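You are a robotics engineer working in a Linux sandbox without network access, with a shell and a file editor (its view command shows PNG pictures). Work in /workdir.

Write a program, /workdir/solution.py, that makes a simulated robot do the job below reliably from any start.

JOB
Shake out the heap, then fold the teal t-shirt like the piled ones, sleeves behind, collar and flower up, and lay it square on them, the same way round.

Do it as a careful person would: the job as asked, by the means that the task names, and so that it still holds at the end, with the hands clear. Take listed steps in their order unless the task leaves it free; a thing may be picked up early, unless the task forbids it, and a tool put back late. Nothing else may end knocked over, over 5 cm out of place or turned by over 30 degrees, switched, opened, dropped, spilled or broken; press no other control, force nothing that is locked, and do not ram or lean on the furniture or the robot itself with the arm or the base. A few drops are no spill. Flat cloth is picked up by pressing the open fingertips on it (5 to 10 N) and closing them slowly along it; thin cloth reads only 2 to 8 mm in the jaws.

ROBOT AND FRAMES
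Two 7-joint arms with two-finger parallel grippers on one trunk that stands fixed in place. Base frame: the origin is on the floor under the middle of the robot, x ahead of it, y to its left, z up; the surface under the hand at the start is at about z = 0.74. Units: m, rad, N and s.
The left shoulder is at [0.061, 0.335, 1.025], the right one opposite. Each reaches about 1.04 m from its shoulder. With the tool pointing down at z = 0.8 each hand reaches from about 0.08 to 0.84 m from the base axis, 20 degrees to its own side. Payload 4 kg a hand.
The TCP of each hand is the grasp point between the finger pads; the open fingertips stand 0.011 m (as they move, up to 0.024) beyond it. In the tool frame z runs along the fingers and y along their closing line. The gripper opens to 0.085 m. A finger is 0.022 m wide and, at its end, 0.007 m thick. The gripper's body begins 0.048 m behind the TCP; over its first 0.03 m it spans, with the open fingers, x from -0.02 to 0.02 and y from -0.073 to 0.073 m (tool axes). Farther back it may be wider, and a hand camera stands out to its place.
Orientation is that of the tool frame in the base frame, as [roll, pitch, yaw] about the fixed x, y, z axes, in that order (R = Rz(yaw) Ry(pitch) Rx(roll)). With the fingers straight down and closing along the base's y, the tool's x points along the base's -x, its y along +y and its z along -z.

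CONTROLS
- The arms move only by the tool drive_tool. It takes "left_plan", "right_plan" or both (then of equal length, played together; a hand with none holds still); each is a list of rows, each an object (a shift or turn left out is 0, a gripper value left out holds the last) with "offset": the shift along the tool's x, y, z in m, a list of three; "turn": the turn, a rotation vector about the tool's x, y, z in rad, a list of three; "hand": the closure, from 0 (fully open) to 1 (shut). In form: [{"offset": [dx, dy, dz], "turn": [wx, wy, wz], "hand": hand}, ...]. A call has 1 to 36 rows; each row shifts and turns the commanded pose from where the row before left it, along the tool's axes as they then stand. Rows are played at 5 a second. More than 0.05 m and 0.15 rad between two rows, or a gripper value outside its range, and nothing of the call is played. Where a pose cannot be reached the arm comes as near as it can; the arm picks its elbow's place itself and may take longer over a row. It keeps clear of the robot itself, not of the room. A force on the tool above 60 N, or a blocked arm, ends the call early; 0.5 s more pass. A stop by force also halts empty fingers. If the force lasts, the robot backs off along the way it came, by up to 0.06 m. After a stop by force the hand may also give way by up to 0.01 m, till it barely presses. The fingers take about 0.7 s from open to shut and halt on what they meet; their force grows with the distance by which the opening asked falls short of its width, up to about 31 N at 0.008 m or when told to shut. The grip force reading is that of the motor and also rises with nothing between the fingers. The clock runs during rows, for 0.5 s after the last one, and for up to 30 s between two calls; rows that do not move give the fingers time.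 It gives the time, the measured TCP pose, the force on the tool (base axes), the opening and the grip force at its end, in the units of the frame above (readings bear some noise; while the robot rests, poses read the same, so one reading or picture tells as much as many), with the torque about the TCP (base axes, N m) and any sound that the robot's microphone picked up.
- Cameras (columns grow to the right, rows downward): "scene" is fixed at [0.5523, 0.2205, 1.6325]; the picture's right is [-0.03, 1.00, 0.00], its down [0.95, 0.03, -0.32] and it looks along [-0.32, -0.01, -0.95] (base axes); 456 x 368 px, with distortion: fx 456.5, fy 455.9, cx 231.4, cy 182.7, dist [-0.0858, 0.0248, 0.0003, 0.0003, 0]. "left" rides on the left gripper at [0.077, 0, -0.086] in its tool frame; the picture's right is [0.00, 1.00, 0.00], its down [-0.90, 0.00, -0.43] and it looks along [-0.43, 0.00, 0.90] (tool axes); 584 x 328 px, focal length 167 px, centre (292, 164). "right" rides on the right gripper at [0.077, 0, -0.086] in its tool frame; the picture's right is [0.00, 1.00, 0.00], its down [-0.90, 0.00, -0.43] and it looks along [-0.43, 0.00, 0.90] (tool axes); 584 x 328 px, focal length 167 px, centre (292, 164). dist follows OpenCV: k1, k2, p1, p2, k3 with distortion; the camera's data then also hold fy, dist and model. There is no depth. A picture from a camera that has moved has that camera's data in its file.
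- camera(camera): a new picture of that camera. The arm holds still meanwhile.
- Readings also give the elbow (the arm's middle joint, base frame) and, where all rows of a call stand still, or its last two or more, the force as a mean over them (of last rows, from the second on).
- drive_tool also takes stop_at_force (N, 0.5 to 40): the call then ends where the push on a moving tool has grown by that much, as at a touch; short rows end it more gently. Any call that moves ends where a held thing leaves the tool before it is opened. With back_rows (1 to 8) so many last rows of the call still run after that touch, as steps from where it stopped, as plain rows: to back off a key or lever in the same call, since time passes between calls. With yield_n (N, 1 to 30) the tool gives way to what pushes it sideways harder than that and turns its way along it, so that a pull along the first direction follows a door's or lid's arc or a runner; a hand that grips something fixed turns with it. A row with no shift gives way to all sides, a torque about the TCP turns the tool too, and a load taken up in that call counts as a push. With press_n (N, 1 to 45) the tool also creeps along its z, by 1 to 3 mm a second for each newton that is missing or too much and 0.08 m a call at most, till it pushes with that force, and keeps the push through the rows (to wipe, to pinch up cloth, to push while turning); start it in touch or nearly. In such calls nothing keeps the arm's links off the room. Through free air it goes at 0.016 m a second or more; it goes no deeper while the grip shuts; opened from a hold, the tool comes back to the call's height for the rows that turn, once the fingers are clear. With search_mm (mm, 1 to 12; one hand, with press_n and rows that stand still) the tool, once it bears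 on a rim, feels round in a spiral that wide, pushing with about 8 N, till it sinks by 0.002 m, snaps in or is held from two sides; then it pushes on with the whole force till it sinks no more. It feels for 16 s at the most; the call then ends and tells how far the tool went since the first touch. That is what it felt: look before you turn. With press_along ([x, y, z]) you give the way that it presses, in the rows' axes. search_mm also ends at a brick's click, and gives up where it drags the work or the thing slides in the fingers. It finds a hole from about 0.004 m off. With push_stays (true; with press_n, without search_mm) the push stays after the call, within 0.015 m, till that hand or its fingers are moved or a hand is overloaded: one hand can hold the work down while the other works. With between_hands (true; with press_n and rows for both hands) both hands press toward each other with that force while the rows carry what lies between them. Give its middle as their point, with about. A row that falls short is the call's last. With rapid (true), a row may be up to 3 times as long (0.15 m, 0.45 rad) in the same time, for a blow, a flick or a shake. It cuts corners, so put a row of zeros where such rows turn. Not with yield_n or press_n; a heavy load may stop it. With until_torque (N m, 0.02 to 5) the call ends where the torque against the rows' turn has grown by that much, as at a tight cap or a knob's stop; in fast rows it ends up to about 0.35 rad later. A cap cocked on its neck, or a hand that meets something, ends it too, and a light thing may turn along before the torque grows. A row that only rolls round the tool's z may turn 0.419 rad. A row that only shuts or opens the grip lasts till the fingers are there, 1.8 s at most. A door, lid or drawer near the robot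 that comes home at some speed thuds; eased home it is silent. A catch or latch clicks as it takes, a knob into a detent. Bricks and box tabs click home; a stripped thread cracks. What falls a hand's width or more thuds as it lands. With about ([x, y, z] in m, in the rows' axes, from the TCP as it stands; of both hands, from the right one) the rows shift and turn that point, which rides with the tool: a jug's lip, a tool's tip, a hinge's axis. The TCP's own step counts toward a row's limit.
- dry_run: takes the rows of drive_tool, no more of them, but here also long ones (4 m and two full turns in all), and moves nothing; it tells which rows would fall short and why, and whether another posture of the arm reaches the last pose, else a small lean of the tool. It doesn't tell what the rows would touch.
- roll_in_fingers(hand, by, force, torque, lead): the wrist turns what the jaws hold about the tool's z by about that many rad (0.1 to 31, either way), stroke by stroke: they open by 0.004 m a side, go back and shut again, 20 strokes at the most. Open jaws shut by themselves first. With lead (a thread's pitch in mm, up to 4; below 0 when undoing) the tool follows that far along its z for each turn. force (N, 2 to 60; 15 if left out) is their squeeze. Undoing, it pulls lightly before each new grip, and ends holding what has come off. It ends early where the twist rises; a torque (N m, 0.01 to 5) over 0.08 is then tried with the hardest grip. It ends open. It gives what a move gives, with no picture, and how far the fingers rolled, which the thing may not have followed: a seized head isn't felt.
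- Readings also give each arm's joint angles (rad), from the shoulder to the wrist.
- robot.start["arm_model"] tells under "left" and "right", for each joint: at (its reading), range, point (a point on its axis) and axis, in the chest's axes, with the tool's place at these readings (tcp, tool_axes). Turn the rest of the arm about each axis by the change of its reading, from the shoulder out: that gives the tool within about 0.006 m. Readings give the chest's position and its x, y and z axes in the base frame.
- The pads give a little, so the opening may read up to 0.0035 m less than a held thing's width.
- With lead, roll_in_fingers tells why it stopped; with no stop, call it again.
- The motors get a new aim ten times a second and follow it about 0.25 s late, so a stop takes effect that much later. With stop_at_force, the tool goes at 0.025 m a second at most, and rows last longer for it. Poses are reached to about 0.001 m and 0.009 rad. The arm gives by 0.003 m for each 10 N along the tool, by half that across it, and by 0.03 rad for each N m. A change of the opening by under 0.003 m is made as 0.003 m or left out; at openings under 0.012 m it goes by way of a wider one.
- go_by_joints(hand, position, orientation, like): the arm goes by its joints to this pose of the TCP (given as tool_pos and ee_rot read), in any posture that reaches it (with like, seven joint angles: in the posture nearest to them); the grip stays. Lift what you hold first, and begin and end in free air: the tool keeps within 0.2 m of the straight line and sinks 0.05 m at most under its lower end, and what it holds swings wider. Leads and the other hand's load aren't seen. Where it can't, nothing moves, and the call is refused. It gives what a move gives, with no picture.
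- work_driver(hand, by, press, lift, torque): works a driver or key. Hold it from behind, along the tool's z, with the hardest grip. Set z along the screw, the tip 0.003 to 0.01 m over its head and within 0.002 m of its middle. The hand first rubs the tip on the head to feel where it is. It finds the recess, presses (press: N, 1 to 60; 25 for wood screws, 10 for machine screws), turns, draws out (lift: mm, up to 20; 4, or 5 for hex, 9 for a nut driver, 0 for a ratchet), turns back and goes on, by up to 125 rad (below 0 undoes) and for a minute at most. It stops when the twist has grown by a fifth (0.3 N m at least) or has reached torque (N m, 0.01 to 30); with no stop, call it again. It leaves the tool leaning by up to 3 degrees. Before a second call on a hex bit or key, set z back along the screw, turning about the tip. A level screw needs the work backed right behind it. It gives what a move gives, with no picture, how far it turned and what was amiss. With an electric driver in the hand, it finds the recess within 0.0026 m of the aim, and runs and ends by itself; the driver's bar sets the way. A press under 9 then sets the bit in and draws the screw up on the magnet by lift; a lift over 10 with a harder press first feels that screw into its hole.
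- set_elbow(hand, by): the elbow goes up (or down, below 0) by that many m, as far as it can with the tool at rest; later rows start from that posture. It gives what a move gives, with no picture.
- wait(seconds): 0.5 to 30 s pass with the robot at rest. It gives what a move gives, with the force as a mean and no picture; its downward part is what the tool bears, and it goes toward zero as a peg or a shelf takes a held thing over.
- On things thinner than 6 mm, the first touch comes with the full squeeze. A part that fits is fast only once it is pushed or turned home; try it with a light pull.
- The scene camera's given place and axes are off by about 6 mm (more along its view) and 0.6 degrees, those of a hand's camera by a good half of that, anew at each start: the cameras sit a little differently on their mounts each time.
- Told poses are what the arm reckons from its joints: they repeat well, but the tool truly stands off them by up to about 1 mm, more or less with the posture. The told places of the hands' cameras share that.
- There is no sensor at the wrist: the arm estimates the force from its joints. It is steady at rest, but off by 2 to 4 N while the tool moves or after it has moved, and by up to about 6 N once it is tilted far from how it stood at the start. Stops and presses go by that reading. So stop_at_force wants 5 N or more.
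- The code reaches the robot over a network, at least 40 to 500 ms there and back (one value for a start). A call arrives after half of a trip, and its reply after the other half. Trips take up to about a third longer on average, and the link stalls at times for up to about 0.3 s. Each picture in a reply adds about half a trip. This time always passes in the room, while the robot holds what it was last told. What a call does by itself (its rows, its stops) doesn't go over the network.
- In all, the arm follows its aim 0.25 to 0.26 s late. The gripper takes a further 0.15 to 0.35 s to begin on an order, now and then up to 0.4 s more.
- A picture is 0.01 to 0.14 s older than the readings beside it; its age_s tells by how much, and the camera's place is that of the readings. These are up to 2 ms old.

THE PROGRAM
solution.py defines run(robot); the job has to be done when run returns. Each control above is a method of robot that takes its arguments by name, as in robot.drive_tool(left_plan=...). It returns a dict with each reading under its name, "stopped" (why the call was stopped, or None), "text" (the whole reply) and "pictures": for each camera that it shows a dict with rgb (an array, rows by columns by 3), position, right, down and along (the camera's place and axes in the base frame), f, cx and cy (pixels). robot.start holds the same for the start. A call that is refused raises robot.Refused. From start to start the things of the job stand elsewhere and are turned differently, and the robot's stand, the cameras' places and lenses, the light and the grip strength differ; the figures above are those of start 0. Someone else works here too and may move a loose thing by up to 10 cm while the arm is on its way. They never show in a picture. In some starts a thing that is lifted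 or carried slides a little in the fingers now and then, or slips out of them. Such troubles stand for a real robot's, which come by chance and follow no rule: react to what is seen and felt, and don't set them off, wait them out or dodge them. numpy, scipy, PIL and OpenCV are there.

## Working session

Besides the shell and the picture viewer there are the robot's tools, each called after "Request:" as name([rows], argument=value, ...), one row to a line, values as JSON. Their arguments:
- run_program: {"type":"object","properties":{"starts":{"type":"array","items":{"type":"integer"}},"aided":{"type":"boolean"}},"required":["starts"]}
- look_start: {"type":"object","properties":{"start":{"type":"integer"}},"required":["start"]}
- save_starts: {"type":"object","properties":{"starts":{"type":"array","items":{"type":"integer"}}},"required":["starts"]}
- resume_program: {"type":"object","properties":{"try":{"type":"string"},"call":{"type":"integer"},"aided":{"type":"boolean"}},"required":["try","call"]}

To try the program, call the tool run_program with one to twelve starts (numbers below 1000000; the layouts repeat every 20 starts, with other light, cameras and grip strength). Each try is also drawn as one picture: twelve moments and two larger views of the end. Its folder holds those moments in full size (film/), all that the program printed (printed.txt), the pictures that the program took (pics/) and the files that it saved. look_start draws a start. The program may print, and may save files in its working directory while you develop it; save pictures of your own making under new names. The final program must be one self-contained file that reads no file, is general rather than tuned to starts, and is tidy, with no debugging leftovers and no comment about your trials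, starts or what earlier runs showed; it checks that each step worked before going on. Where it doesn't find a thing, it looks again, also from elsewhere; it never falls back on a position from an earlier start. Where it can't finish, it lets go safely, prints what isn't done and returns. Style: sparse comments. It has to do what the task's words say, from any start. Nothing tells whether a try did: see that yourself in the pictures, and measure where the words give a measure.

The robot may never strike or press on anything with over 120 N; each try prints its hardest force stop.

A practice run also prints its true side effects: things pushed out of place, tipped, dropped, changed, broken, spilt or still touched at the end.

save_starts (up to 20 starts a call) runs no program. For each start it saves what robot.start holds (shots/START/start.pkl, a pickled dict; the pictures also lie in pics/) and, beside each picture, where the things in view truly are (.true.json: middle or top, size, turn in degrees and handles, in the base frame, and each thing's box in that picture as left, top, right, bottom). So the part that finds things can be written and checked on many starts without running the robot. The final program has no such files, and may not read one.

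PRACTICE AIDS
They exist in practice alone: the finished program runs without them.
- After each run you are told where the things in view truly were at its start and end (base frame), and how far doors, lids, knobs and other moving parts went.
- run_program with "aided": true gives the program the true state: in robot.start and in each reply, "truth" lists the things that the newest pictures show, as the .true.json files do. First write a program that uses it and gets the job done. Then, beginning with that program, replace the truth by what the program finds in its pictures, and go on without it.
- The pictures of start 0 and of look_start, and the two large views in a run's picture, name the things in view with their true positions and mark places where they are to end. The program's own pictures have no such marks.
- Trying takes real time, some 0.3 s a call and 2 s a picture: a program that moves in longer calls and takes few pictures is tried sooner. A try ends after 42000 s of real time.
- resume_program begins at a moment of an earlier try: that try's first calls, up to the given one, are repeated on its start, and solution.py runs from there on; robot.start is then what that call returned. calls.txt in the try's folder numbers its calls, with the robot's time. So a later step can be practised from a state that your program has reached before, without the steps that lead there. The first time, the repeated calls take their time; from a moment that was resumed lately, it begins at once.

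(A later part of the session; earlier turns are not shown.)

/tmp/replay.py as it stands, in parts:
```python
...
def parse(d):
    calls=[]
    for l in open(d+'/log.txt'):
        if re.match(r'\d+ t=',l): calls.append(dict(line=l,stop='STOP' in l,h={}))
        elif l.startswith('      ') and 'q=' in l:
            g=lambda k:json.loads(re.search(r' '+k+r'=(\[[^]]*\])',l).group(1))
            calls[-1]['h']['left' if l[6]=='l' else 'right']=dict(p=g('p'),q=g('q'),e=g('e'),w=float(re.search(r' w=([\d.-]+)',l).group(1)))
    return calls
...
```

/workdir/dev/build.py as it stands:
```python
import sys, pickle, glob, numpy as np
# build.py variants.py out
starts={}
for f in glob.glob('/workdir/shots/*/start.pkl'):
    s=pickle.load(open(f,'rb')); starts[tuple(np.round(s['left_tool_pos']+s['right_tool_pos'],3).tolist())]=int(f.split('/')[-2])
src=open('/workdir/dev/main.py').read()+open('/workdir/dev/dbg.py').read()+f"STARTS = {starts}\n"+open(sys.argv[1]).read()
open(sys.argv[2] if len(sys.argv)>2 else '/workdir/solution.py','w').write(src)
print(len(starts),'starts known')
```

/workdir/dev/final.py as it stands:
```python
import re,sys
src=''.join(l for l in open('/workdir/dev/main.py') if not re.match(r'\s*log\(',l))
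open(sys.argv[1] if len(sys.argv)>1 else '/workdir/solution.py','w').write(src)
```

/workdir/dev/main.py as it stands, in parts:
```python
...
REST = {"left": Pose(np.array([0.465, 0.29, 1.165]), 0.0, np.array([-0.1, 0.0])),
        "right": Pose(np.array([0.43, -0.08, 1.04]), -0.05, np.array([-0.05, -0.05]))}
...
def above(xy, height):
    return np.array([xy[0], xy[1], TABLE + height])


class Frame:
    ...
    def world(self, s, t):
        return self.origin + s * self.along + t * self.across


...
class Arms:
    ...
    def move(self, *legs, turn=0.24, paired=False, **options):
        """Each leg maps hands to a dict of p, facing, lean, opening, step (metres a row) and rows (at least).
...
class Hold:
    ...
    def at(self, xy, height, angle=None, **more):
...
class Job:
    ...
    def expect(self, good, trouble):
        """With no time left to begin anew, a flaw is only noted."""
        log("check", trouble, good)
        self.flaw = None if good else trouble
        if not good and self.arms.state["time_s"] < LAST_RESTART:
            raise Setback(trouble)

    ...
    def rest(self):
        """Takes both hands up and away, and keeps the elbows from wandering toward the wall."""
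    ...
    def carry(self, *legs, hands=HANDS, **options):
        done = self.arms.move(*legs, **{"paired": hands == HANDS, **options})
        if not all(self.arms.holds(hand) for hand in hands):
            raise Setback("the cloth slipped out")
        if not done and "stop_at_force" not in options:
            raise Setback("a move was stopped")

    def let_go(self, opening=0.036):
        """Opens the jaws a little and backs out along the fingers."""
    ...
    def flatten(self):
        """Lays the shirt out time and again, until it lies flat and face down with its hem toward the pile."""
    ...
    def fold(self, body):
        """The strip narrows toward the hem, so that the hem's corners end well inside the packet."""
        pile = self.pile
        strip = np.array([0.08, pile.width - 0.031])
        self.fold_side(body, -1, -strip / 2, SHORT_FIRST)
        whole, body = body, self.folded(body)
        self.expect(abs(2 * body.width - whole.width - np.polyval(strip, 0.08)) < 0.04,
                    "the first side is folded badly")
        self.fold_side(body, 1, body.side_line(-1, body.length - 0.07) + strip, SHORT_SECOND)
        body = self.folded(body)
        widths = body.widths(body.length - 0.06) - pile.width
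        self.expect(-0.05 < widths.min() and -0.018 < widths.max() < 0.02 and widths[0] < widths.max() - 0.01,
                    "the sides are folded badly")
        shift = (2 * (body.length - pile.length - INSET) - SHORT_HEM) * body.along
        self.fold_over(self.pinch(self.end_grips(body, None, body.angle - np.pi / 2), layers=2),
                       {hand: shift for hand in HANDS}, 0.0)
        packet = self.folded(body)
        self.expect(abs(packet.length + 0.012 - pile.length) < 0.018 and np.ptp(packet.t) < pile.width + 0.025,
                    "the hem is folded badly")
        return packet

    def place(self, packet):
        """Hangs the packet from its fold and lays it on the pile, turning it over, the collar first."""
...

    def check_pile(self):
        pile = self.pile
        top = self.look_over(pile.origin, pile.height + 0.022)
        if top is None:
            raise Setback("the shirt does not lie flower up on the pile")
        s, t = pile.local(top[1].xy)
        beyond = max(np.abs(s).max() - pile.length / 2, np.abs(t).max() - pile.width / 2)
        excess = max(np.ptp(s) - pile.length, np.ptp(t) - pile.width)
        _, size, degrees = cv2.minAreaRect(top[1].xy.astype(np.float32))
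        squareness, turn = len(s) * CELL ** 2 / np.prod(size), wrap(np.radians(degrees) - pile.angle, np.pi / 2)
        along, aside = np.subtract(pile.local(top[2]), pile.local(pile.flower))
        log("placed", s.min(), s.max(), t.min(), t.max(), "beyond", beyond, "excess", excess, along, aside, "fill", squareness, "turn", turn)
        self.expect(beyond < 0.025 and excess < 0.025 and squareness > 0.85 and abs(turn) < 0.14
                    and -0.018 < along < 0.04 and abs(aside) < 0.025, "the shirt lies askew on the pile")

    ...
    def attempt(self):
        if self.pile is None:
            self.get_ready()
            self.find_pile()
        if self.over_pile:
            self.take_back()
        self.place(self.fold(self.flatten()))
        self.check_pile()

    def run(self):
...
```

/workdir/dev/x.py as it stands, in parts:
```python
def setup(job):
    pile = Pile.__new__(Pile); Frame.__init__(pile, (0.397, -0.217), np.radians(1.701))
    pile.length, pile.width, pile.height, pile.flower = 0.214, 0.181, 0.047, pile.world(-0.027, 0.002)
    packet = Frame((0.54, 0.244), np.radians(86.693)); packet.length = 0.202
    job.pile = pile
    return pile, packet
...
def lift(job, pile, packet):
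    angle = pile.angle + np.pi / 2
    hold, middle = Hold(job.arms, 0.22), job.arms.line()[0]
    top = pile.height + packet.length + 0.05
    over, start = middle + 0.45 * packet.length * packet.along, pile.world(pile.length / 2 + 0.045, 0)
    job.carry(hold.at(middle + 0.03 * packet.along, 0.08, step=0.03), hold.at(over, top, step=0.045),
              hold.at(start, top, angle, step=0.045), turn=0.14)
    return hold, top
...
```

View /tmp/e19.png

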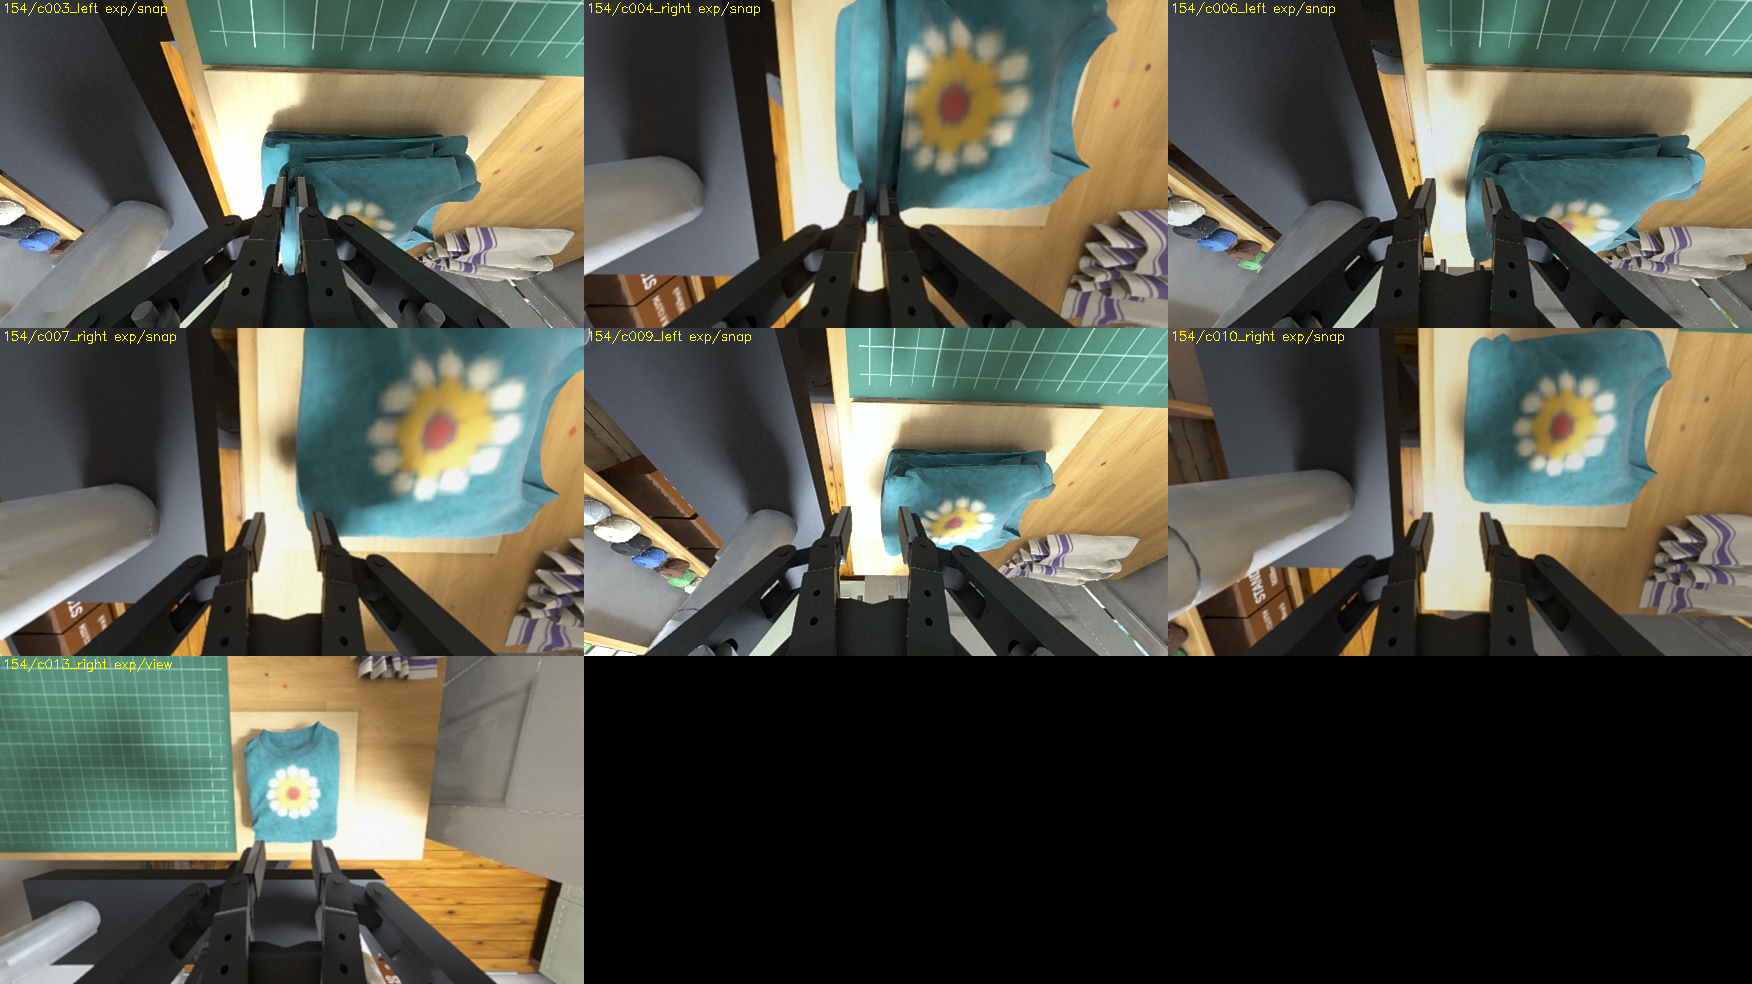

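```bash
cd /workdir; cat runs/018_start154/log.txt | cut -c1-230 | tail -22; cat > /tmp/z.py <<'EOF'
import cv2,numpy as np
fs=['runs/018_start154/c012_right.png','runs/018_start154/c017_right.png','runs/018_start154/c022_right.png','runs/019_start154/c013_right.png']
ims=[cv2.resize(cv2.imread(f)[50:200,230:360],None,fx=3.5,fy=3.5,interpolation=cv2.INTER_CUBIC) for f in fs]
cv2.imwrite('/tmp/z.png',np.hstack(ims))
EOF
python3 /tmp/z.py
```

```text
11 t=222.0 rt=461 [exp/view] drive_tool right_plan=7 rapid=True
      r p=[0.329, -0.217, 1.039] err=[2, 0, -1],0.01 F=[-1.3, -0.5, -1.1] w=0.0356 g=0.1 q=[-1.1, -0.6, -0.9, 2.1, -0.6, 1.2, 0.4] e=[-0.05, -0.11, 1.37]
12 t=222.0 rt=463 [exp/view] camera right own=[[0.466, -0.206, 0.803], [0.479, -0.262, 0.797], [0.431, -0.234, 0.798], [0.439, -0.207, 0.814]] neck=[0.51, -0.22, 0.792] open=0.26 top=0.832
13 t=223.9 rt=468 [exp] drive_tool right_plan=3 rapid=True
      r p=[0.428, -0.217, 0.878] err=[1, -1, -2],0.01 F=[-0.6, -1.0, -1.2] w=0.0696 g=0.1 q=[-2.1, -0.8, -1.8, 1.9, -0.9, 1.2, 0.6] e=[0.19, -0.05, 1.31]
14 t=227.3 rt=525 [exp] drive_tool right_plan=4 stop_at_force=6 STOP stopped in row 4 (right hand): the force on the tool changed by as much as was asked; the commanded pose now l
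      r p=[0.428, -0.216, 0.82] err=[1, 1, 10],0.01 F=[-0.1, -1.6, 3.7] w=0.07 g=0.9 q=[-2.1, -0.9, -1.9, 2.0, -1.0, 1.1, 0.7] e=[0.22, -0.04, 1.28]
15 t=228.3 rt=544 [exp] drive_tool right_plan=2
      r p=[0.426, -0.216, 0.899] err=[0, 0, -1],0.01 F=[-0.3, -0.3, 0.2] w=0.0696 g=0.0 q=[-2.0, -0.8, -1.7, 1.9, -0.8, 1.2, 0.6] e=[0.18, -0.06, 1.32]
16 t=229.8 rt=552 [exp] drive_tool right_plan=3 rapid=True
      r p=[0.327, -0.216, 1.039] err=[0, 1, -1],0.00 F=[0.0, 0.4, -1.0] w=0.0696 g=0.0 q=[-1.1, -0.6, -0.9, 2.1, -0.6, 1.2, 0.4] e=[-0.06, -0.11, 1.36]
17 t=229.8 rt=554 [exp] camera right own=[[0.467, -0.206, 0.8], [0.482, -0.262, 0.797], [0.431, -0.234, 0.798], [0.445, -0.206, 0.81]] neck=[0.513, -0.22, 0.793] open=0.26 top=0.828
18 t=231.4 rt=559 [exp] drive_tool right_plan=3 rapid=True
      r p=[0.367, -0.218, 0.879] err=[0, 0, -1],0.01 F=[-1.3, -0.6, -0.5] w=0.0696 g=0.0 q=[-1.9, -0.7, -1.7, 2.1, -0.8, 1.1, 0.6] e=[0.14, -0.06, 1.33]
19 t=235.0 rt=622 [exp] drive_tool right_plan=4 stop_at_force=6 STOP stopped in row 4 (right hand): the force on the tool changed by as much as was asked; the commanded pose now l
      r p=[0.367, -0.218, 0.817] err=[0, 0, 7],0.01 F=[1.3, -1.1, 3.8] w=0.07 g=1.5 q=[-2.0, -0.8, -1.8, 2.2, -1.0, 1.0, 0.8] e=[0.18, -0.04, 1.3]
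20 t=236.0 rt=654 [exp] drive_tool right_plan=2
      r p=[0.366, -0.217, 0.9] err=[-1, 1, 0],0.01 F=[-0.2, -0.5, 0.3] w=0.0696 g=0.0 q=[-1.9, -0.7, -1.6, 2.1, -0.8, 1.1, 0.6] e=[0.13, -0.06, 1.34]
21 t=237.3 rt=660 [exp] drive_tool right_plan=3
      r p=[0.326, -0.216, 1.04] err=[-1, 2, 0],0.01 F=[-0.1, -0.9, -1.9] w=0.0696 g=0.1 q=[-1.1, -0.6, -0.9, 2.1, -0.6, 1.2, 0.4] e=[-0.06, -0.1, 1.36]
22 t=237.3 rt=661 [exp] camera right own=[[0.466, -0.206, 0.8], [0.481, -0.263, 0.797], [0.431, -0.234, 0.798], [0.444, -0.206, 0.81]] neck=[0.513, -0.22, 0.793] open=0.27 top=0.825
# END None
```

View /tmp/z.png

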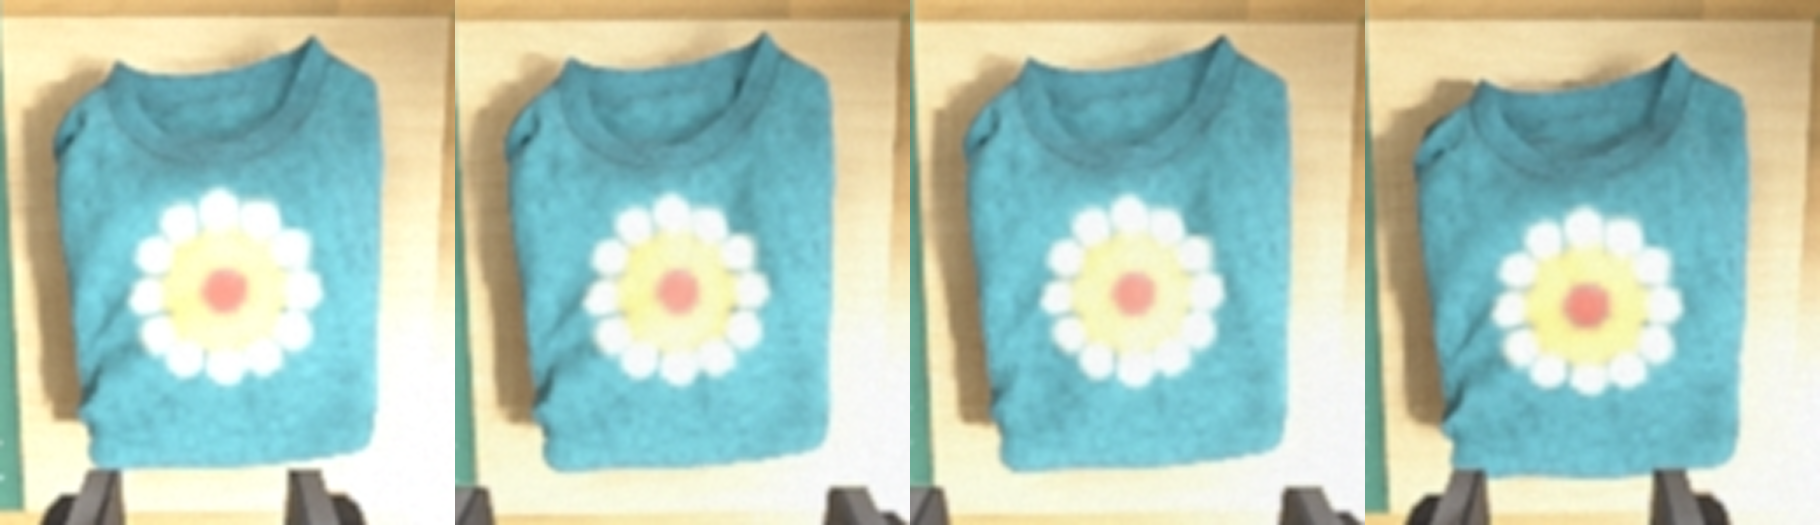

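View /workdir/runs/018_start154/film.png

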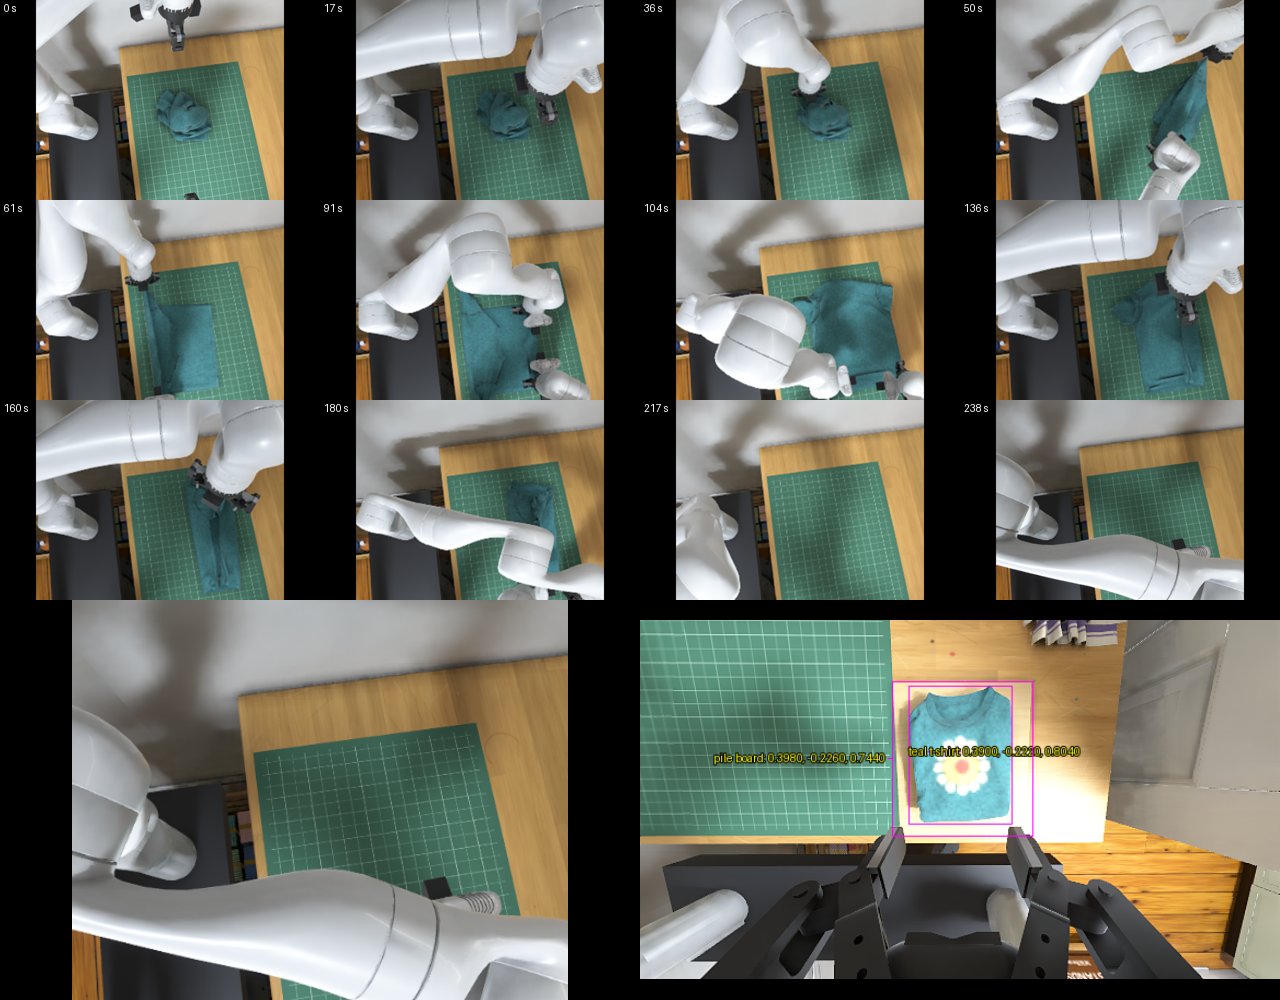

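```bash
cd /workdir; cp dev/main.py dev/old/main_017.py; python3 - <<'EOF'
p='/workdir/dev/main.py'; s=open(p).read()
def rep(a,b):
    global s
    assert s.count(a)==1,a
    s=s.replace(a,b)
rep('''        self.expect(abs(packet.length + 0.012 - pile.length) < 0.018 and np.ptp(packet.t) < pile.width + 0.025,
''','''        self.expect(-0.03 < packet.length - pile.length < 0.014 and np.ptp(packet.t) < pile.width + 0.025,
''')
rep('squareness > 0.85 and','squareness > 0.865 and')
rep('''    def check_pile(self):
''','''    def pat(self):
        """Presses the shirt flat on the pile with the open fingertips."""
        arms, pile = self.arms, self.pile
        for t in (0.03, -0.03):
            xy = pile.world(-0.005, t)
            arms.move({"right": dict(p=above(xy, pile.height + 0.09), opening=0.07)})
            arms.move({"right": dict(p=above(xy, pile.height + 0.025), step=0.02)}, stop_at_force=6)
            arms.move({"right": dict(p=above(xy, pile.height + 0.11))})

    def check_pile(self):
''')
rep('''        self.place(self.fold(self.flatten()))
''','''        self.place(self.fold(self.flatten()))
        self.pat()
''')
open(p,'w').write(s)
EOF
cat dev/x0.py > dev/x.py; cat >> dev/x.py <<'EOF'
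def exp(job):
    pile, packet = setup(job); arms = job.arms; self = job
    hold, top = lift(job, pile, packet)
    end = 0.031 - packet.length / 2
    job.carry(hold.at(pile.world(pile.length / 2 + 0.028, -0.004), top - 0.05, step=0.03),
              hold.at(pile.world(end + 0.04, -0.004), pile.height + 0.081, step=0.04),
              hold.at(pile.world(end, -0.004), pile.height + 0.063, step=0.02))
    self.let_go()
    self.arms.move({"left": dict(p=self.arms.pose["left"].p + (0, 0.08, 0.1)),
                    "right": dict(p=self.arms.pose["right"].p + (0, -0.05, 0.1))},
                   {"left": dict(p=REST["left"].p, lean=REST["left"].lean)})
    job.pat()
    job.check_pile()
    job.rest()
VARIANTS = {"all": dict(real=9000, blind=True, main=exp)}
EOF
python3 dev/build.py dev/x.py
```

```text
32 starts known
```

Request:
resume_program(try="017_start154", call=86, aided=true)

```text
start 154: the program ran to its end; ended at 240 s after 14 calls; force stops 0; side effects: none; picture: runs/020_start154/film.png
truly, at the start (base frame, m): teal t-shirt middle [0.432, 0.317, 0.772], its own corners (two of the hem, then the upper outer ends) [[0.511, 0.321, 0.741], [0.439, 0.312, 0.741], [0.383, 0.415, 0.741], [0.487, 0.24, 0.741]], the middle of its top edge [0.348, 0.339, 0.745], 20% lying open; folded teal t-shirt middle [0.399, -0.221, 0.78], turned -89.0 degrees; folded teal t-shirt middle [0.398, -0.229, 0.759], turned -91.0 degrees; pile board middle [0.398, -0.226, 0.744], turned -90.0 degrees
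truly, at the end (base frame, m): teal t-shirt middle [0.39, -0.222, 0.804], its own corners (two of the hem, then the upper outer ends) [[0.468, -0.201, 0.801], [0.482, -0.261, 0.796], [0.432, -0.232, 0.797], [0.444, -0.203, 0.808]], the middle of its top edge [0.512, -0.218, 0.792], 26% lying open; folded teal t-shirt middle [0.399, -0.221, 0.78], turned -89.0 degrees; folded teal t-shirt middle [0.398, -0.229, 0.759], turned -91.0 degrees; pile board middle [0.398, -0.226, 0.744], turned -90.0 degrees
end: None
```

```bash
cd /workdir; d=runs/020_start154; cat $d/log.txt | cut -c1-250; ls $d; python3 - <<'EOF'
import cv2,numpy as np,glob
fs=['runs/018_start154/c012_right.png','runs/018_start154/c022_right.png']+sorted(glob.glob('runs/020_start154/c*_right.png'))
ims=[cv2.resize(cv2.imread(f)[50:200,230:360],None,fx=3.5,fy=3.5,interpolation=cv2.INTER_CUBIC) for f in fs]
cv2.imwrite('/tmp/z.png',np.hstack(ims))
EOF
```

```text
# options None {'real': 9000, 'blind': True, 'main': <function exp at 0x7f41835eed40>}
1 t=211.3 rt=164 [exp/lift] drive_tool left_plan=24 right_plan=24
      l p=[0.548, -0.137, 1.04] err=[1, 3, 2],0.00 F=[0.8, -1.9, -0.7] w=0.0073 g=13.9 q=[0.7, 0.9, -0.0, 0.6, -0.2, 1.6, -2.3] e=[0.31, 0.13, 1.3]
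      r p=[0.554, -0.285, 1.038] err=[3, 1, -1],0.00 F=[-0.4, 0.1, -0.1] w=0.0069 g=18.9 q=[-0.3, 0.5, -0.5, 1.3, -0.0, 1.4, 1.5] e=[0.25, -0.4, 1.39]
2 t=214.8 rt=269 [exp] drive_tool left_plan=11 right_plan=11
      l p=[0.326, -0.148, 0.852] err=[1, 2, 2],0.00 F=[2.3, -1.4, -0.4] w=0.0073 g=13.7 q=[1.0, 0.6, -0.0, 1.7, -0.2, 0.7, -2.5] e=[0.2, 0.12, 1.36]
      r p=[0.331, -0.296, 0.85] err=[1, 0, 0],0.00 F=[-0.5, -0.3, -0.1] w=0.0069 g=18.1 q=[-0.6, 0.4, -0.5, 2.3, -0.1, 0.5, 1.7] e=[0.18, -0.41, 1.42]
3 t=217.2 rt=310 [exp/let_go] drive_tool left_plan=3 right_plan=3
      l p=[0.325, -0.136, 0.91] err=[1, 1, 1],0.00 F=[1.6, -0.8, -0.1] w=0.0363 g=0.1 q=[1.0, 0.5, -0.0, 1.6, -0.1, 0.8, -2.5] e=[0.19, 0.16, 1.39]
      r p=[0.331, -0.31, 0.907] err=[1, -1, -1],0.00 F=[-0.1, -0.4, -0.4] w=0.0356 g=0.0 q=[-0.7, 0.2, -0.6, 2.2, -0.2, 0.8, 1.8] e=[0.12, -0.38, 1.44]
4 t=220.2 rt=317 [exp] drive_tool left_plan=8 right_plan=8 rapid=True
      l p=[0.465, 0.29, 1.165] err=[0, 0, 0],0.00 F=[2.2, -0.3, -1.7] w=0.0363 g=0.1 q=[0.4, 0.2, 0.3, 1.3, -0.0, 1.6, -1.6] e=[0.12, 0.31, 1.44]
      r p=[0.331, -0.36, 1.007] err=[2, -1, -1],0.01 F=[0.1, -0.1, -0.7] w=0.0356 g=0.1 q=[-0.7, -0.0, -0.5, 2.0, -0.0, 1.2, 1.7] e=[0.05, -0.33, 1.44]
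5 t=221.9 rt=321 [exp/pat] drive_tool right_plan=4 rapid=True
      r p=[0.392, -0.187, 0.875] err=[1, 0, -2],0.01 F=[-0.4, 0.3, -0.8] w=0.0696 g=0.1 q=[-0.0, 0.4, -0.6, 2.0, 0.4, 0.8, 0.8] e=[0.24, -0.35, 1.41]
6 t=225.3 rt=374 [exp/pat] drive_tool right_plan=4 stop_at_force=6 STOP stopped in row 4 (right hand): the force on the tool changed by as much as was asked; the commanded pose now l
      r p=[0.393, -0.187, 0.82] err=[1, 0, 8],0.00 F=[-0.2, -0.4, 2.0] w=0.07 g=0.7 q=[0.0, 0.6, -0.5, 2.1, 0.5, 0.6, 0.7] e=[0.28, -0.33, 1.38]
7 t=226.2 rt=396 [exp/pat] drive_tool right_plan=2
      r p=[0.391, -0.187, 0.896] err=[0, 0, -1],0.01 F=[0.1, -1.2, -0.2] w=0.0696 g=0.0 q=[-0.1, 0.4, -0.6, 2.0, 0.3, 0.8, 0.9] e=[0.22, -0.35, 1.41]
8 t=227.0 rt=399 [exp/pat] drive_tool right_plan=1 rapid=True
      r p=[0.393, -0.247, 0.876] err=[0, 0, -1],0.01 F=[0.3, -0.7, 0.9] w=0.0696 g=0.1 q=[-0.2, 0.4, -0.6, 2.1, 0.3, 0.8, 1.0] e=[0.22, -0.37, 1.41]
9 t=230.6 rt=452 [exp/pat] drive_tool right_plan=4 stop_at_force=6 STOP stopped in row 4 (right hand): the force on the tool changed by as much as was asked; the commanded pose now l
      r p=[0.393, -0.247, 0.816] err=[0, 1, 4],0.00 F=[0.7, -1.3, 3.4] w=0.07 g=1.0 q=[-0.1, 0.5, -0.5, 2.1, 0.5, 0.6, 0.9] e=[0.27, -0.36, 1.39]
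10 t=231.5 rt=472 [exp/pat] drive_tool right_plan=2
      r p=[0.392, -0.248, 0.896] err=[0, -1, -1],0.00 F=[-0.9, -0.8, -1.4] w=0.0696 g=0.0 q=[-0.3, 0.4, -0.6, 2.1, 0.3, 0.8, 1.0] e=[0.2, -0.37, 1.42]
11 t=233.6 rt=477 [exp/check_pile/look_over] drive_tool right_plan=7 rapid=True
      r p=[0.326, -0.218, 1.04] err=[-1, -1, 0],0.01 F=[-1.2, -1.0, -0.9] w=0.0696 g=0.0 q=[-0.3, -0.3, -0.6, 2.1, -0.1, 1.0, -0.3] e=[-0.05, -0.3, 1.43]
12 t=233.6 rt=479 [exp/check_pile/look_over] camera right own=[[0.468, -0.201, 0.801], [0.482, -0.261, 0.796], [0.432, -0.232, 0.797], [0.444, -0.203, 0.808]] neck=[0.512, -0.218, 0.792] open=0.26 top=0.826
# placed -0.109 0.118 -0.09 0.09 beyond 0.011 excess 0.013 0.016 -0.001 fill 0.91 turn 0.07
# check the shirt lies askew on the pile True
13 t=236.3 rt=485 [exp] drive_tool left_plan=4 right_plan=4 rapid=True
      l p=[0.465, 0.292, 1.166] err=[0, 2, 1],0.01 F=[1.7, -0.6, -1.4] w=0.0851 g=0.1 q=[-0.1, 0.2, -0.2, 1.3, 0.0, 1.6, -1.0] e=[0.13, 0.34, 1.44]
      r p=[0.428, -0.082, 1.04] err=[-2, -2, 0],0.00 F=[-1.4, -0.1, -0.6] w=0.0851 g=0.0 q=[0.0, 0.4, -0.8, 1.5, 0.3, 1.3, -0.9] e=[0.22, -0.33, 1.42]
14 t=239.7 rt=493 [exp/go_by_joints] go_by_joints hand=left
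      l p=[0.465, 0.289, 1.165] F=[1.9, -0.1, -1.7] w=0.0851 g=0.1 q=[0.1, 0.2, -0.0, 1.3, 0.0, 1.6, -0.1] e=[0.12, 0.33, 1.44]
# END None
c012_right.json
c012_right.png
calls.txt
film
film.png
log.txt
pics
printed.txt
solution.py
```

View /tmp/z.png

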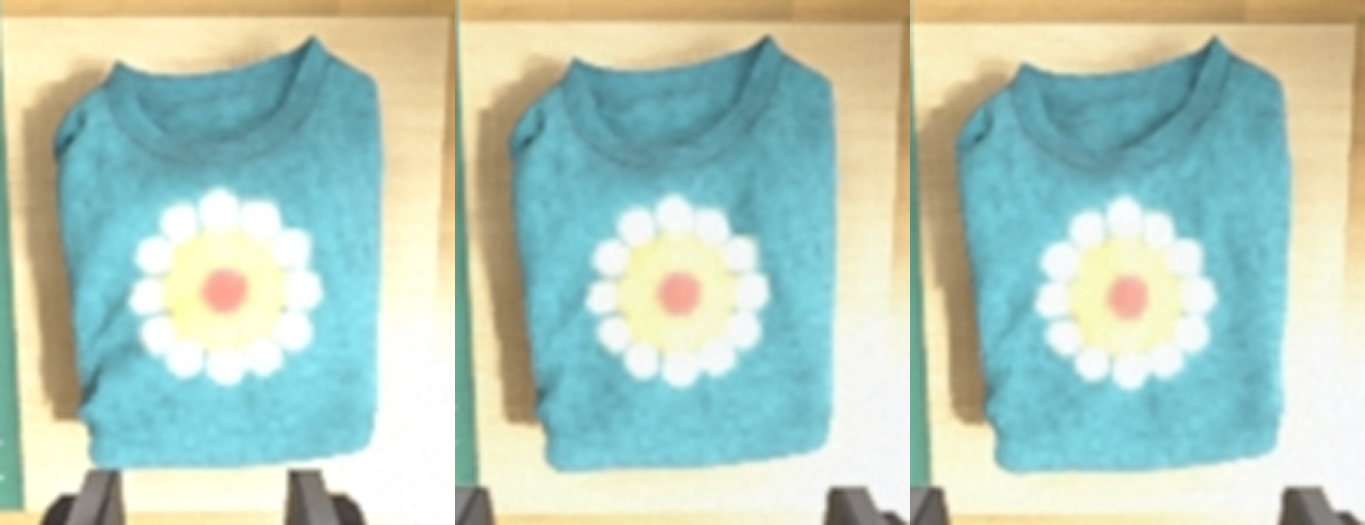

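```bash
cd /workdir/dev; python3 final.py; cd ..; cp solution.py dev/old/final_021.py; cp dev/main.py dev/old/main_021.py; python3 -m pyflakes solution.py 2>/dev/null; python3 -c "import ast;ast.parse(open('solution.py').read())"; grep -n "log(\|open(\|truth" solution.py; awk 'length>121' solution.py | wc -l
```

```text
116:    light = np.log(cv2.GaussianBlur(pic["rgb"].astype(np.float32), (0, 0), 1.0) + 4)
0
```

Request:
run_program(starts=[210,211,213,217,218,219])

```text
start 210: the program ran to its end; ended at 239 s after 100 calls; force stops 0; side effects: none; picture: runs/021_start210/film.png
truly, at the start (base frame, m): teal t-shirt middle [0.435, 0.313, 0.775], its own corners (two of the hem, then the upper outer ends) [[0.428, 0.269, 0.741], [0.408, 0.319, 0.742], [0.426, 0.428, 0.741], [0.493, 0.273, 0.741]], the middle of its top edge [0.436, 0.342, 0.797], 18% lying open; folded teal t-shirt middle [0.446, -0.183, 0.78], turned -95.0 degrees; folded teal t-shirt middle [0.443, -0.196, 0.759], turned -98.0 degrees; pile board middle [0.444, -0.188, 0.744], turned -96.0 degrees
truly, at the end (base frame, m): teal t-shirt middle [0.432, -0.184, 0.804], its own corners (two of the hem, then the upper outer ends) [[0.515, -0.167, 0.799], [0.505, -0.246, 0.793], [0.502, -0.185, 0.797], [0.466, -0.139, 0.802]], the middle of its top edge [0.55, -0.195, 0.792], 30% lying open; folded teal t-shirt middle [0.445, -0.183, 0.78], turned -95.0 degrees; folded teal t-shirt middle [0.443, -0.196, 0.759], turned -98.0 degrees; pile board middle [0.444, -0.188, 0.744], turned -96.0 degrees
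truly, parts that move: stock room door turns from 0 (shut) to 100 (open) degrees: 92 at the start, 92 to 92 on the way, 92 at the end; stock room door lever turns from 0 (shut) to 40 (open) degrees: -0 at the start, -0 to -0 on the way, -0 at the end

start 211: the program ran to its end; ended at 649 s after 271 calls; force stops 0; side effects: none; picture: runs/021_start211/film.png
truly, at the start (base frame, m): teal t-shirt middle [0.435, 0.313, 0.775], its own corners (two of the hem, then the upper outer ends) [[0.428, 0.269, 0.741], [0.408, 0.319, 0.742], [0.426, 0.429, 0.741], [0.493, 0.273, 0.741]], the middle of its top edge [0.436, 0.342, 0.797], 18% lying open; folded teal t-shirt middle [0.42, -0.208, 0.78], turned -91.0 degrees; folded teal t-shirt middle [0.419, -0.218, 0.759], turned -93.0 degrees; pile board middle [0.419, -0.213, 0.744], turned -92.0 degrees
truly, at the end (base frame, m): teal t-shirt middle [0.412, -0.222, 0.804], its own corners (two of the hem, then the upper outer ends) [[0.448, -0.179, 0.798], [0.459, -0.233, 0.8], [0.503, -0.225, 0.792], [0.466, -0.185, 0.792]], the middle of its top edge [0.549, -0.223, 0.778], 29% lying open; folded teal t-shirt middle [0.42, -0.208, 0.78], turned -91.0 degrees; folded teal t-shirt middle [0.419, -0.218, 0.759], turned -93.0 degrees; pile board middle [0.419, -0.213, 0.744], turned -92.0 degrees
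truly, parts that move: stock room door turns from 0 (shut) to 100 (open) degrees: 92 at the start, 92 to 92 on the way, 92 at the end; stock room door lever turns from 0 (shut) to 40 (open) degrees: -0 at the start, -0 to -0 on the way, -0 at the end

start 213: the program ran to its end; ended at 496 s after 182 calls; force stops 0; side effects: none; picture: runs/021_start213/film.png
truly, at the start (base frame, m): teal t-shirt middle [0.435, 0.339, 0.775], its own corners (two of the hem, then the upper outer ends) [[0.442, 0.383, 0.741], [0.462, 0.333, 0.742], [0.445, 0.223, 0.741], [0.377, 0.379, 0.741]], the middle of its top edge [0.434, 0.309, 0.797], 18% lying open; folded teal t-shirt middle [0.468, -0.17, 0.78], turned -91.0 degrees; folded teal t-shirt middle [0.467, -0.18, 0.759], turned -94.0 degrees; pile board middle [0.467, -0.175, 0.744], turned -92.0 degrees
truly, at the end (base frame, m): teal t-shirt middle [0.456, -0.168, 0.804], its own corners (two of the hem, then the upper outer ends) [[0.525, -0.152, 0.795], [0.515, -0.23, 0.799], [0.52, -0.174, 0.805], [0.54, -0.152, 0.798]], the middle of its top edge [0.589, -0.175, 0.796], 29% lying open; folded teal t-shirt middle [0.468, -0.17, 0.78], turned -91.0 degrees; folded teal t-shirt middle [0.467, -0.18, 0.759], turned -94.0 degrees; pile board middle [0.467, -0.175, 0.744], turned -92.0 degrees
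truly, parts that move: stock room door turns from 0 (shut) to 100 (open) degrees: 92 at the start, 92 to 92 on the way, 92 at the end; stock room door lever turns from 0 (shut) to 40 (open) degrees: -0 at the start, -0 to -0 on the way, -0 at the end

start 217: the program ran to its end; ended at 899 s after 338 calls; force stops 0; side effects: none; picture: runs/021_start217/film.png
truly, at the start (base frame, m): teal t-shirt middle [0.438, 0.335, 0.772], its own corners (two of the hem, then the upper outer ends) [[0.359, 0.331, 0.741], [0.431, 0.34, 0.741], [0.487, 0.237, 0.741], [0.383, 0.412, 0.741]], the middle of its top edge [0.522, 0.313, 0.745], 20% lying open; folded teal t-shirt middle [0.433, -0.221, 0.78], turned -83.0 degrees; folded teal t-shirt middle [0.435, -0.225, 0.759], turned -86.0 degrees; pile board middle [0.432, -0.226, 0.744], turned -85.0 degrees
truly, at the end (base frame, m): teal t-shirt middle [0.421, -0.227, 0.804], its own corners (two of the hem, then the upper outer ends) [[0.476, -0.194, 0.798], [0.465, -0.253, 0.794], [0.489, -0.24, 0.794], [0.475, -0.235, 0.797]], the middle of its top edge [0.555, -0.189, 0.793], 31% lying open; folded teal t-shirt middle [0.433, -0.221, 0.78], turned -83.0 degrees; folded teal t-shirt middle [0.435, -0.225, 0.759], turned -86.0 degrees; pile board middle [0.432, -0.226, 0.744], turned -85.0 degrees
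truly, parts that move: stock room door turns from 0 (shut) to 100 (open) degrees: 92 at the start, 92 to 92 on the way, 92 at the end; stock room door lever turns from 0 (shut) to 40 (open) degrees: -0 at the start, -0 to -0 on the way, -0 at the end
Not done: the shirt does not lie neatly folded on the pile; the shirt lies askew on the pile

start 218: the program ran to its end; ended at 314 s after 128 calls; force stops 0; side effects: none; picture: runs/021_start218/film.png
truly, at the start (base frame, m): teal t-shirt middle [0.435, 0.339, 0.775], its own corners (two of the hem, then the upper outer ends) [[0.442, 0.383, 0.741], [0.462, 0.333, 0.742], [0.445, 0.223, 0.741], [0.377, 0.379, 0.741]], the middle of its top edge [0.434, 0.309, 0.797], 18% lying open; folded teal t-shirt middle [0.422, -0.186, 0.78], turned -92.0 degrees; folded teal t-shirt middle [0.42, -0.197, 0.759], turned -95.0 degrees; pile board middle [0.42, -0.19, 0.744], turned -94.0 degrees
truly, at the end (base frame, m): teal t-shirt middle [0.416, -0.192, 0.805], its own corners (two of the hem, then the upper outer ends) [[0.488, -0.172, 0.795], [0.487, -0.215, 0.793], [0.432, -0.242, 0.81], [0.482, -0.18, 0.796]], the middle of its top edge [0.542, -0.207, 0.787], 27% lying open; folded teal t-shirt middle [0.422, -0.186, 0.78], turned -92.0 degrees; folded teal t-shirt middle [0.42, -0.197, 0.759], turned -95.0 degrees; pile board middle [0.42, -0.19, 0.744], turned -94.0 degrees
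truly, parts that move: stock room door turns from 0 (shut) to 100 (open) degrees: 92 at the start, 92 to 92 on the way, 92 at the end; stock room door lever turns from 0 (shut) to 40 (open) degrees: -0 at the start, -0 to -0 on the way, -0 at the end

start 219: the program ran to its end; ended at 315 s after 113 calls; force stops 0; side effects: none; picture: runs/021_start219/film.png
truly, at the start (base frame, m): teal t-shirt middle [0.435, 0.339, 0.775], its own corners (two of the hem, then the upper outer ends) [[0.442, 0.383, 0.741], [0.462, 0.333, 0.742], [0.445, 0.223, 0.741], [0.377, 0.379, 0.741]], the middle of its top edge [0.434, 0.309, 0.797], 18% lying open; folded teal t-shirt middle [0.418, -0.231, 0.78], turned -97.0 degrees; folded teal t-shirt middle [0.416, -0.245, 0.759], turned -100.0 degrees; pile board middle [0.416, -0.236, 0.744], turned -98.0 degrees
truly, at the end (base frame, m): teal t-shirt middle [0.412, -0.233, 0.805], its own corners (two of the hem, then the upper outer ends) [[0.498, -0.198, 0.796], [0.485, -0.261, 0.793], [0.465, -0.236, 0.798], [0.456, -0.219, 0.803]], the middle of its top edge [0.53, -0.231, 0.792], 28% lying open; folded teal t-shirt middle [0.418, -0.231, 0.78], turned -97.0 degrees; folded teal t-shirt middle [0.416, -0.245, 0.759], turned -100.0 degrees; pile board middle [0.416, -0.236, 0.744], turned -98.0 degrees
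truly, parts that move: stock room door turns from 0 (shut) to 100 (open) degrees: 92 at the start, 92 to 92 on the way, 92 at the end; stock room door lever turns from 0 (shut) to 40 (open) degrees: -0 at the start, -0 to -0 on the way, -0 at the end
```

```bash
cd /workdir; python3 dev/ends.py /tmp/ends21.png runs/021_*; cat dev/fin3.py; cat dev/stages2.py; for d in runs/021_*; do echo $d $(ls $d/pics | wc -l); done; mkdir -p dev/keep; cp -r runs/021_* dev/keep/
```

```text
021_start210 123 beyond 0.016 excess 0.017 sq 0.889 own 0.894 ang   1.0 along  0.010 aside -0.004 out 0.007 size 0.227 0.198
021_start211 190 beyond 0.015 excess 0.016 sq 0.869 own 0.870 ang   0.1 along  0.027 aside -0.028 out 0.008 size 0.234 0.182
021_start211 314 beyond 0.019 excess 0.024 sq 0.876 own 0.876 ang   0.1 along  0.030 aside -0.022 out 0.010 size 0.240 0.192
021_start213 218 beyond 0.013 excess 0.020 sq 0.918 own 0.927 ang   1.1 along  0.025 aside  0.000 out 0.008 size 0.234 0.184
021_start217 128 beyond 0.015 excess 0.024 sq 0.848 own 0.858 ang   2.4 along  0.018 aside -0.003 out 0.012 size 0.237 0.205
021_start217 386 beyond 0.019 excess 0.027 sq 0.896 own 0.898 ang   1.2 along  0.023 aside  0.007 out 0.008 size 0.245 0.192
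021_start218 158 beyond 0.011 excess 0.009 sq 0.892 own 0.897 ang  -2.8 along  0.026 aside -0.019 out 0.006 size 0.222 0.178
021_start219 141 beyond 0.018 excess 0.016 sq 0.843 own 0.880 ang   6.2 along  0.020 aside -0.005 out 0.006 size 0.226 0.190
import sys,glob,re; sys.path.insert(0,'/workdir/dev')
from common import *
ns={}; exec(open('/workdir/solution.py').read(),ns)
# fin3.py out dir:x,y,yaw ...
ims=[]
for arg in sys.argv[2:]:
    d,q=arg.split(':'); x,y,yaw=map(float,q.split(','))
    fs=sorted(glob.glob(d+'/pics/*_right.png')); f=fs[-1]; p=load(f)
    c=np.array([x,y]); a=np.radians(yaw+90)
    res=0.0008; S,T=np.meshgrid(np.arange(0.18,-0.18,-res),np.arange(0.15,-0.15,-res),indexing='ij'); u=np.array([np.cos(a),np.sin(a)]); v=np.array([-u[1],u[0]])
    P=c+S[...,None]*u+T[...,None]*v; U,V=project(p,np.dstack([P,np.full_like(S,0.808)]))
    im=cv2.remap(p['rgb'],U.astype('f4'),V.astype('f4'),cv2.INTER_CUBIC); im=np.clip(im*(135/np.percentile(im[150:300,130:250,1],40)),0,255).astype('u1')
    px=lambda s,t:(int((0.15-t)/res),int((0.18-s)/res))
    cv2.rectangle(im,px(0.1145,0.0945),px(-0.1145,-0.0945),(255,255,0),1); cv2.rectangle(im,px(0.1395,0.1195),px(-0.1395,-0.1195),(255,0,0),1)
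    mat=ns['mat_colour'](load(fs[0]))
    fl=ns['flowered'](ns['to_map'](p,ns['teal'](p,mat),0.068))
    if fl:
        pa,flo=fl[0]; s,t=ns['Frame'](c,a).local(pa.xy)
        print(d,f[-13:],'s',np.round([s.min(),s.max()],3),'t',np.round([t.min(),t.max()],3),'fill',round(len(s)*0.002**2/np.ptp(s)/np.ptp(t),3))
    else: print(d,'none')
    cv2.putText(im,d.split('/')[-1],(4,14),0,0.5,(255,255,255),1); ims.append(im)
cols=min(4,len(ims)) if len(ims)!=6 else 3
while len(ims)%cols: ims.append(ims[0]*0)
save(sys.argv[1],np.vstack([np.hstack(ims[i:i+cols]) for i in range(0,len(ims),cols)]))
import sys; sys.path.insert(0,'/workdir/dev')
from ends import *
rows=[]
for d in sys.argv[2:]:
    dbg=os.path.exists(d+'/log.txt')
    fl=sorted(glob.glob(d+('/c*_left.png' if dbg else '/pics/*_left.png')))
    sv=[f for f in fl if load(f)['position'][2]>1.2][1:]
    matl=mat_colour(load(sv[0]))
    num=lambda f:int(re.findall(r'(\d+)_(?:left|right)',f)[0])
    for mat,h,m,c in pairs(d):
        p=load(m); pile=Pile(*flowered(to_map(p,teal(p,mat),h))[0],h)
        last=[f for f in sv if num(f)<num(m)][-4:]
        ims=[]; ang=np.pi/2; bs=[]
        for k,f in enumerate(last):
            p=load(f); hh=0.006 if k==0 else 0.012
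            pa=Patch(blobs(to_map(p,pile.blank(p,teal(p,matl)),hh),0.008)[0]); b=Body(pa,ang+np.radians(np.arange(-15,16,3))); ang=b.angle; bs.append(b)
            if k<3: continue
            st=bs[2]; s0=st.local(b.origin)[0]
            res=0.0009; S,T=np.meshgrid(np.arange(s0+0.245,s0-0.02,-res),np.arange(0.115,-0.115,-res),indexing='ij')
            P=st.origin+S[...,None]*st.along+T[...,None]*st.across; U,V=project(p,np.dstack([P,np.full_like(S,TABLE+0.02)]))
            im=cv2.remap(p['rgb'],U,V,cv2.INTER_CUBIC); im=np.clip(im*(135/np.percentile(im[60:180,80:140,1],40)),0,255).astype('u1')[:294]
            im=cv2.addWeighted(im,2.2,cv2.GaussianBlur(im,(0,0),3),-1.2,0)
            for t in (0.085,-0.085): im[::6,int((0.115-t)/res)]=(255,255,0)
            cv2.putText(im,d[5:].replace('start',''),(4,14),0,0.5,(255,255,255),1); ims.append(im)
        f0,f1,st=bs[:3]
        ed=lambda b,s,k:np.mean([k*np.max(k*f0.local(b.patch.xy)[1],initial=0,where=np.abs(f0.local(b.patch.xy)[0]-x)<0.004) for x in (s-0.015,s,s+0.015)])
        print(d[5:],'flat',np.round([[ed(f0,s,k) for s in (0.04,0.2)] for k in (1,-1)],3).tolist(),'near',np.round([ed(st,s,1) for s in (0.04,0.21,0.36)],3),'far',np.round([ed(st,s,-1) for s in (0.04,0.21,0.36)],3),'w',np.round([ed(st,s,1)-ed(st,s,-1) for s in (0.04,0.21,0.36)],3),f'L {st.length:.3f} pk {bs[3].length:.3f} ang {np.degrees(st.angle):.0f} {np.degrees(bs[3].angle-st.angle):.1f} x {st.world(0.3,0)[0]:.2f} y {st.world(0.4,0)[1]:.2f}')
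        p=load(c); S,T=np.meshgrid(np.arange(0.135,-0.13,-res),np.arange(0.115,-0.115,-res),indexing='ij')
        P=pile.origin+S[...,None]*pile.along+T[...,None]*pile.across; U,V=project(p,np.dstack([P,np.full_like(S,TABLE+h+0.022)]))
        im=cv2.remap(p['rgb'],U,V,cv2.INTER_CUBIC); im=np.clip(im*(135/np.percentile(im[80:160,70:150,1],40)),0,255).astype('u1')[:294,::-1]
        im=cv2.addWeighted(im,2.2,cv2.GaussianBlur(im,(0,0),3),-1.2,0); ims.append(im)
        rows.append(np.hstack(ims))
while len(rows)%4: rows.append(rows[0]*0)
cv2.imwrite(sys.argv[1],np.vstack([np.hstack(rows[i:i+4]) for i in range(0,len(rows),4)])[...,::-1])
runs/021_start210 70
runs/021_start211 172
runs/021_start213 114
runs/021_start217 212
runs/021_start218 86
runs/021_start219 78
```

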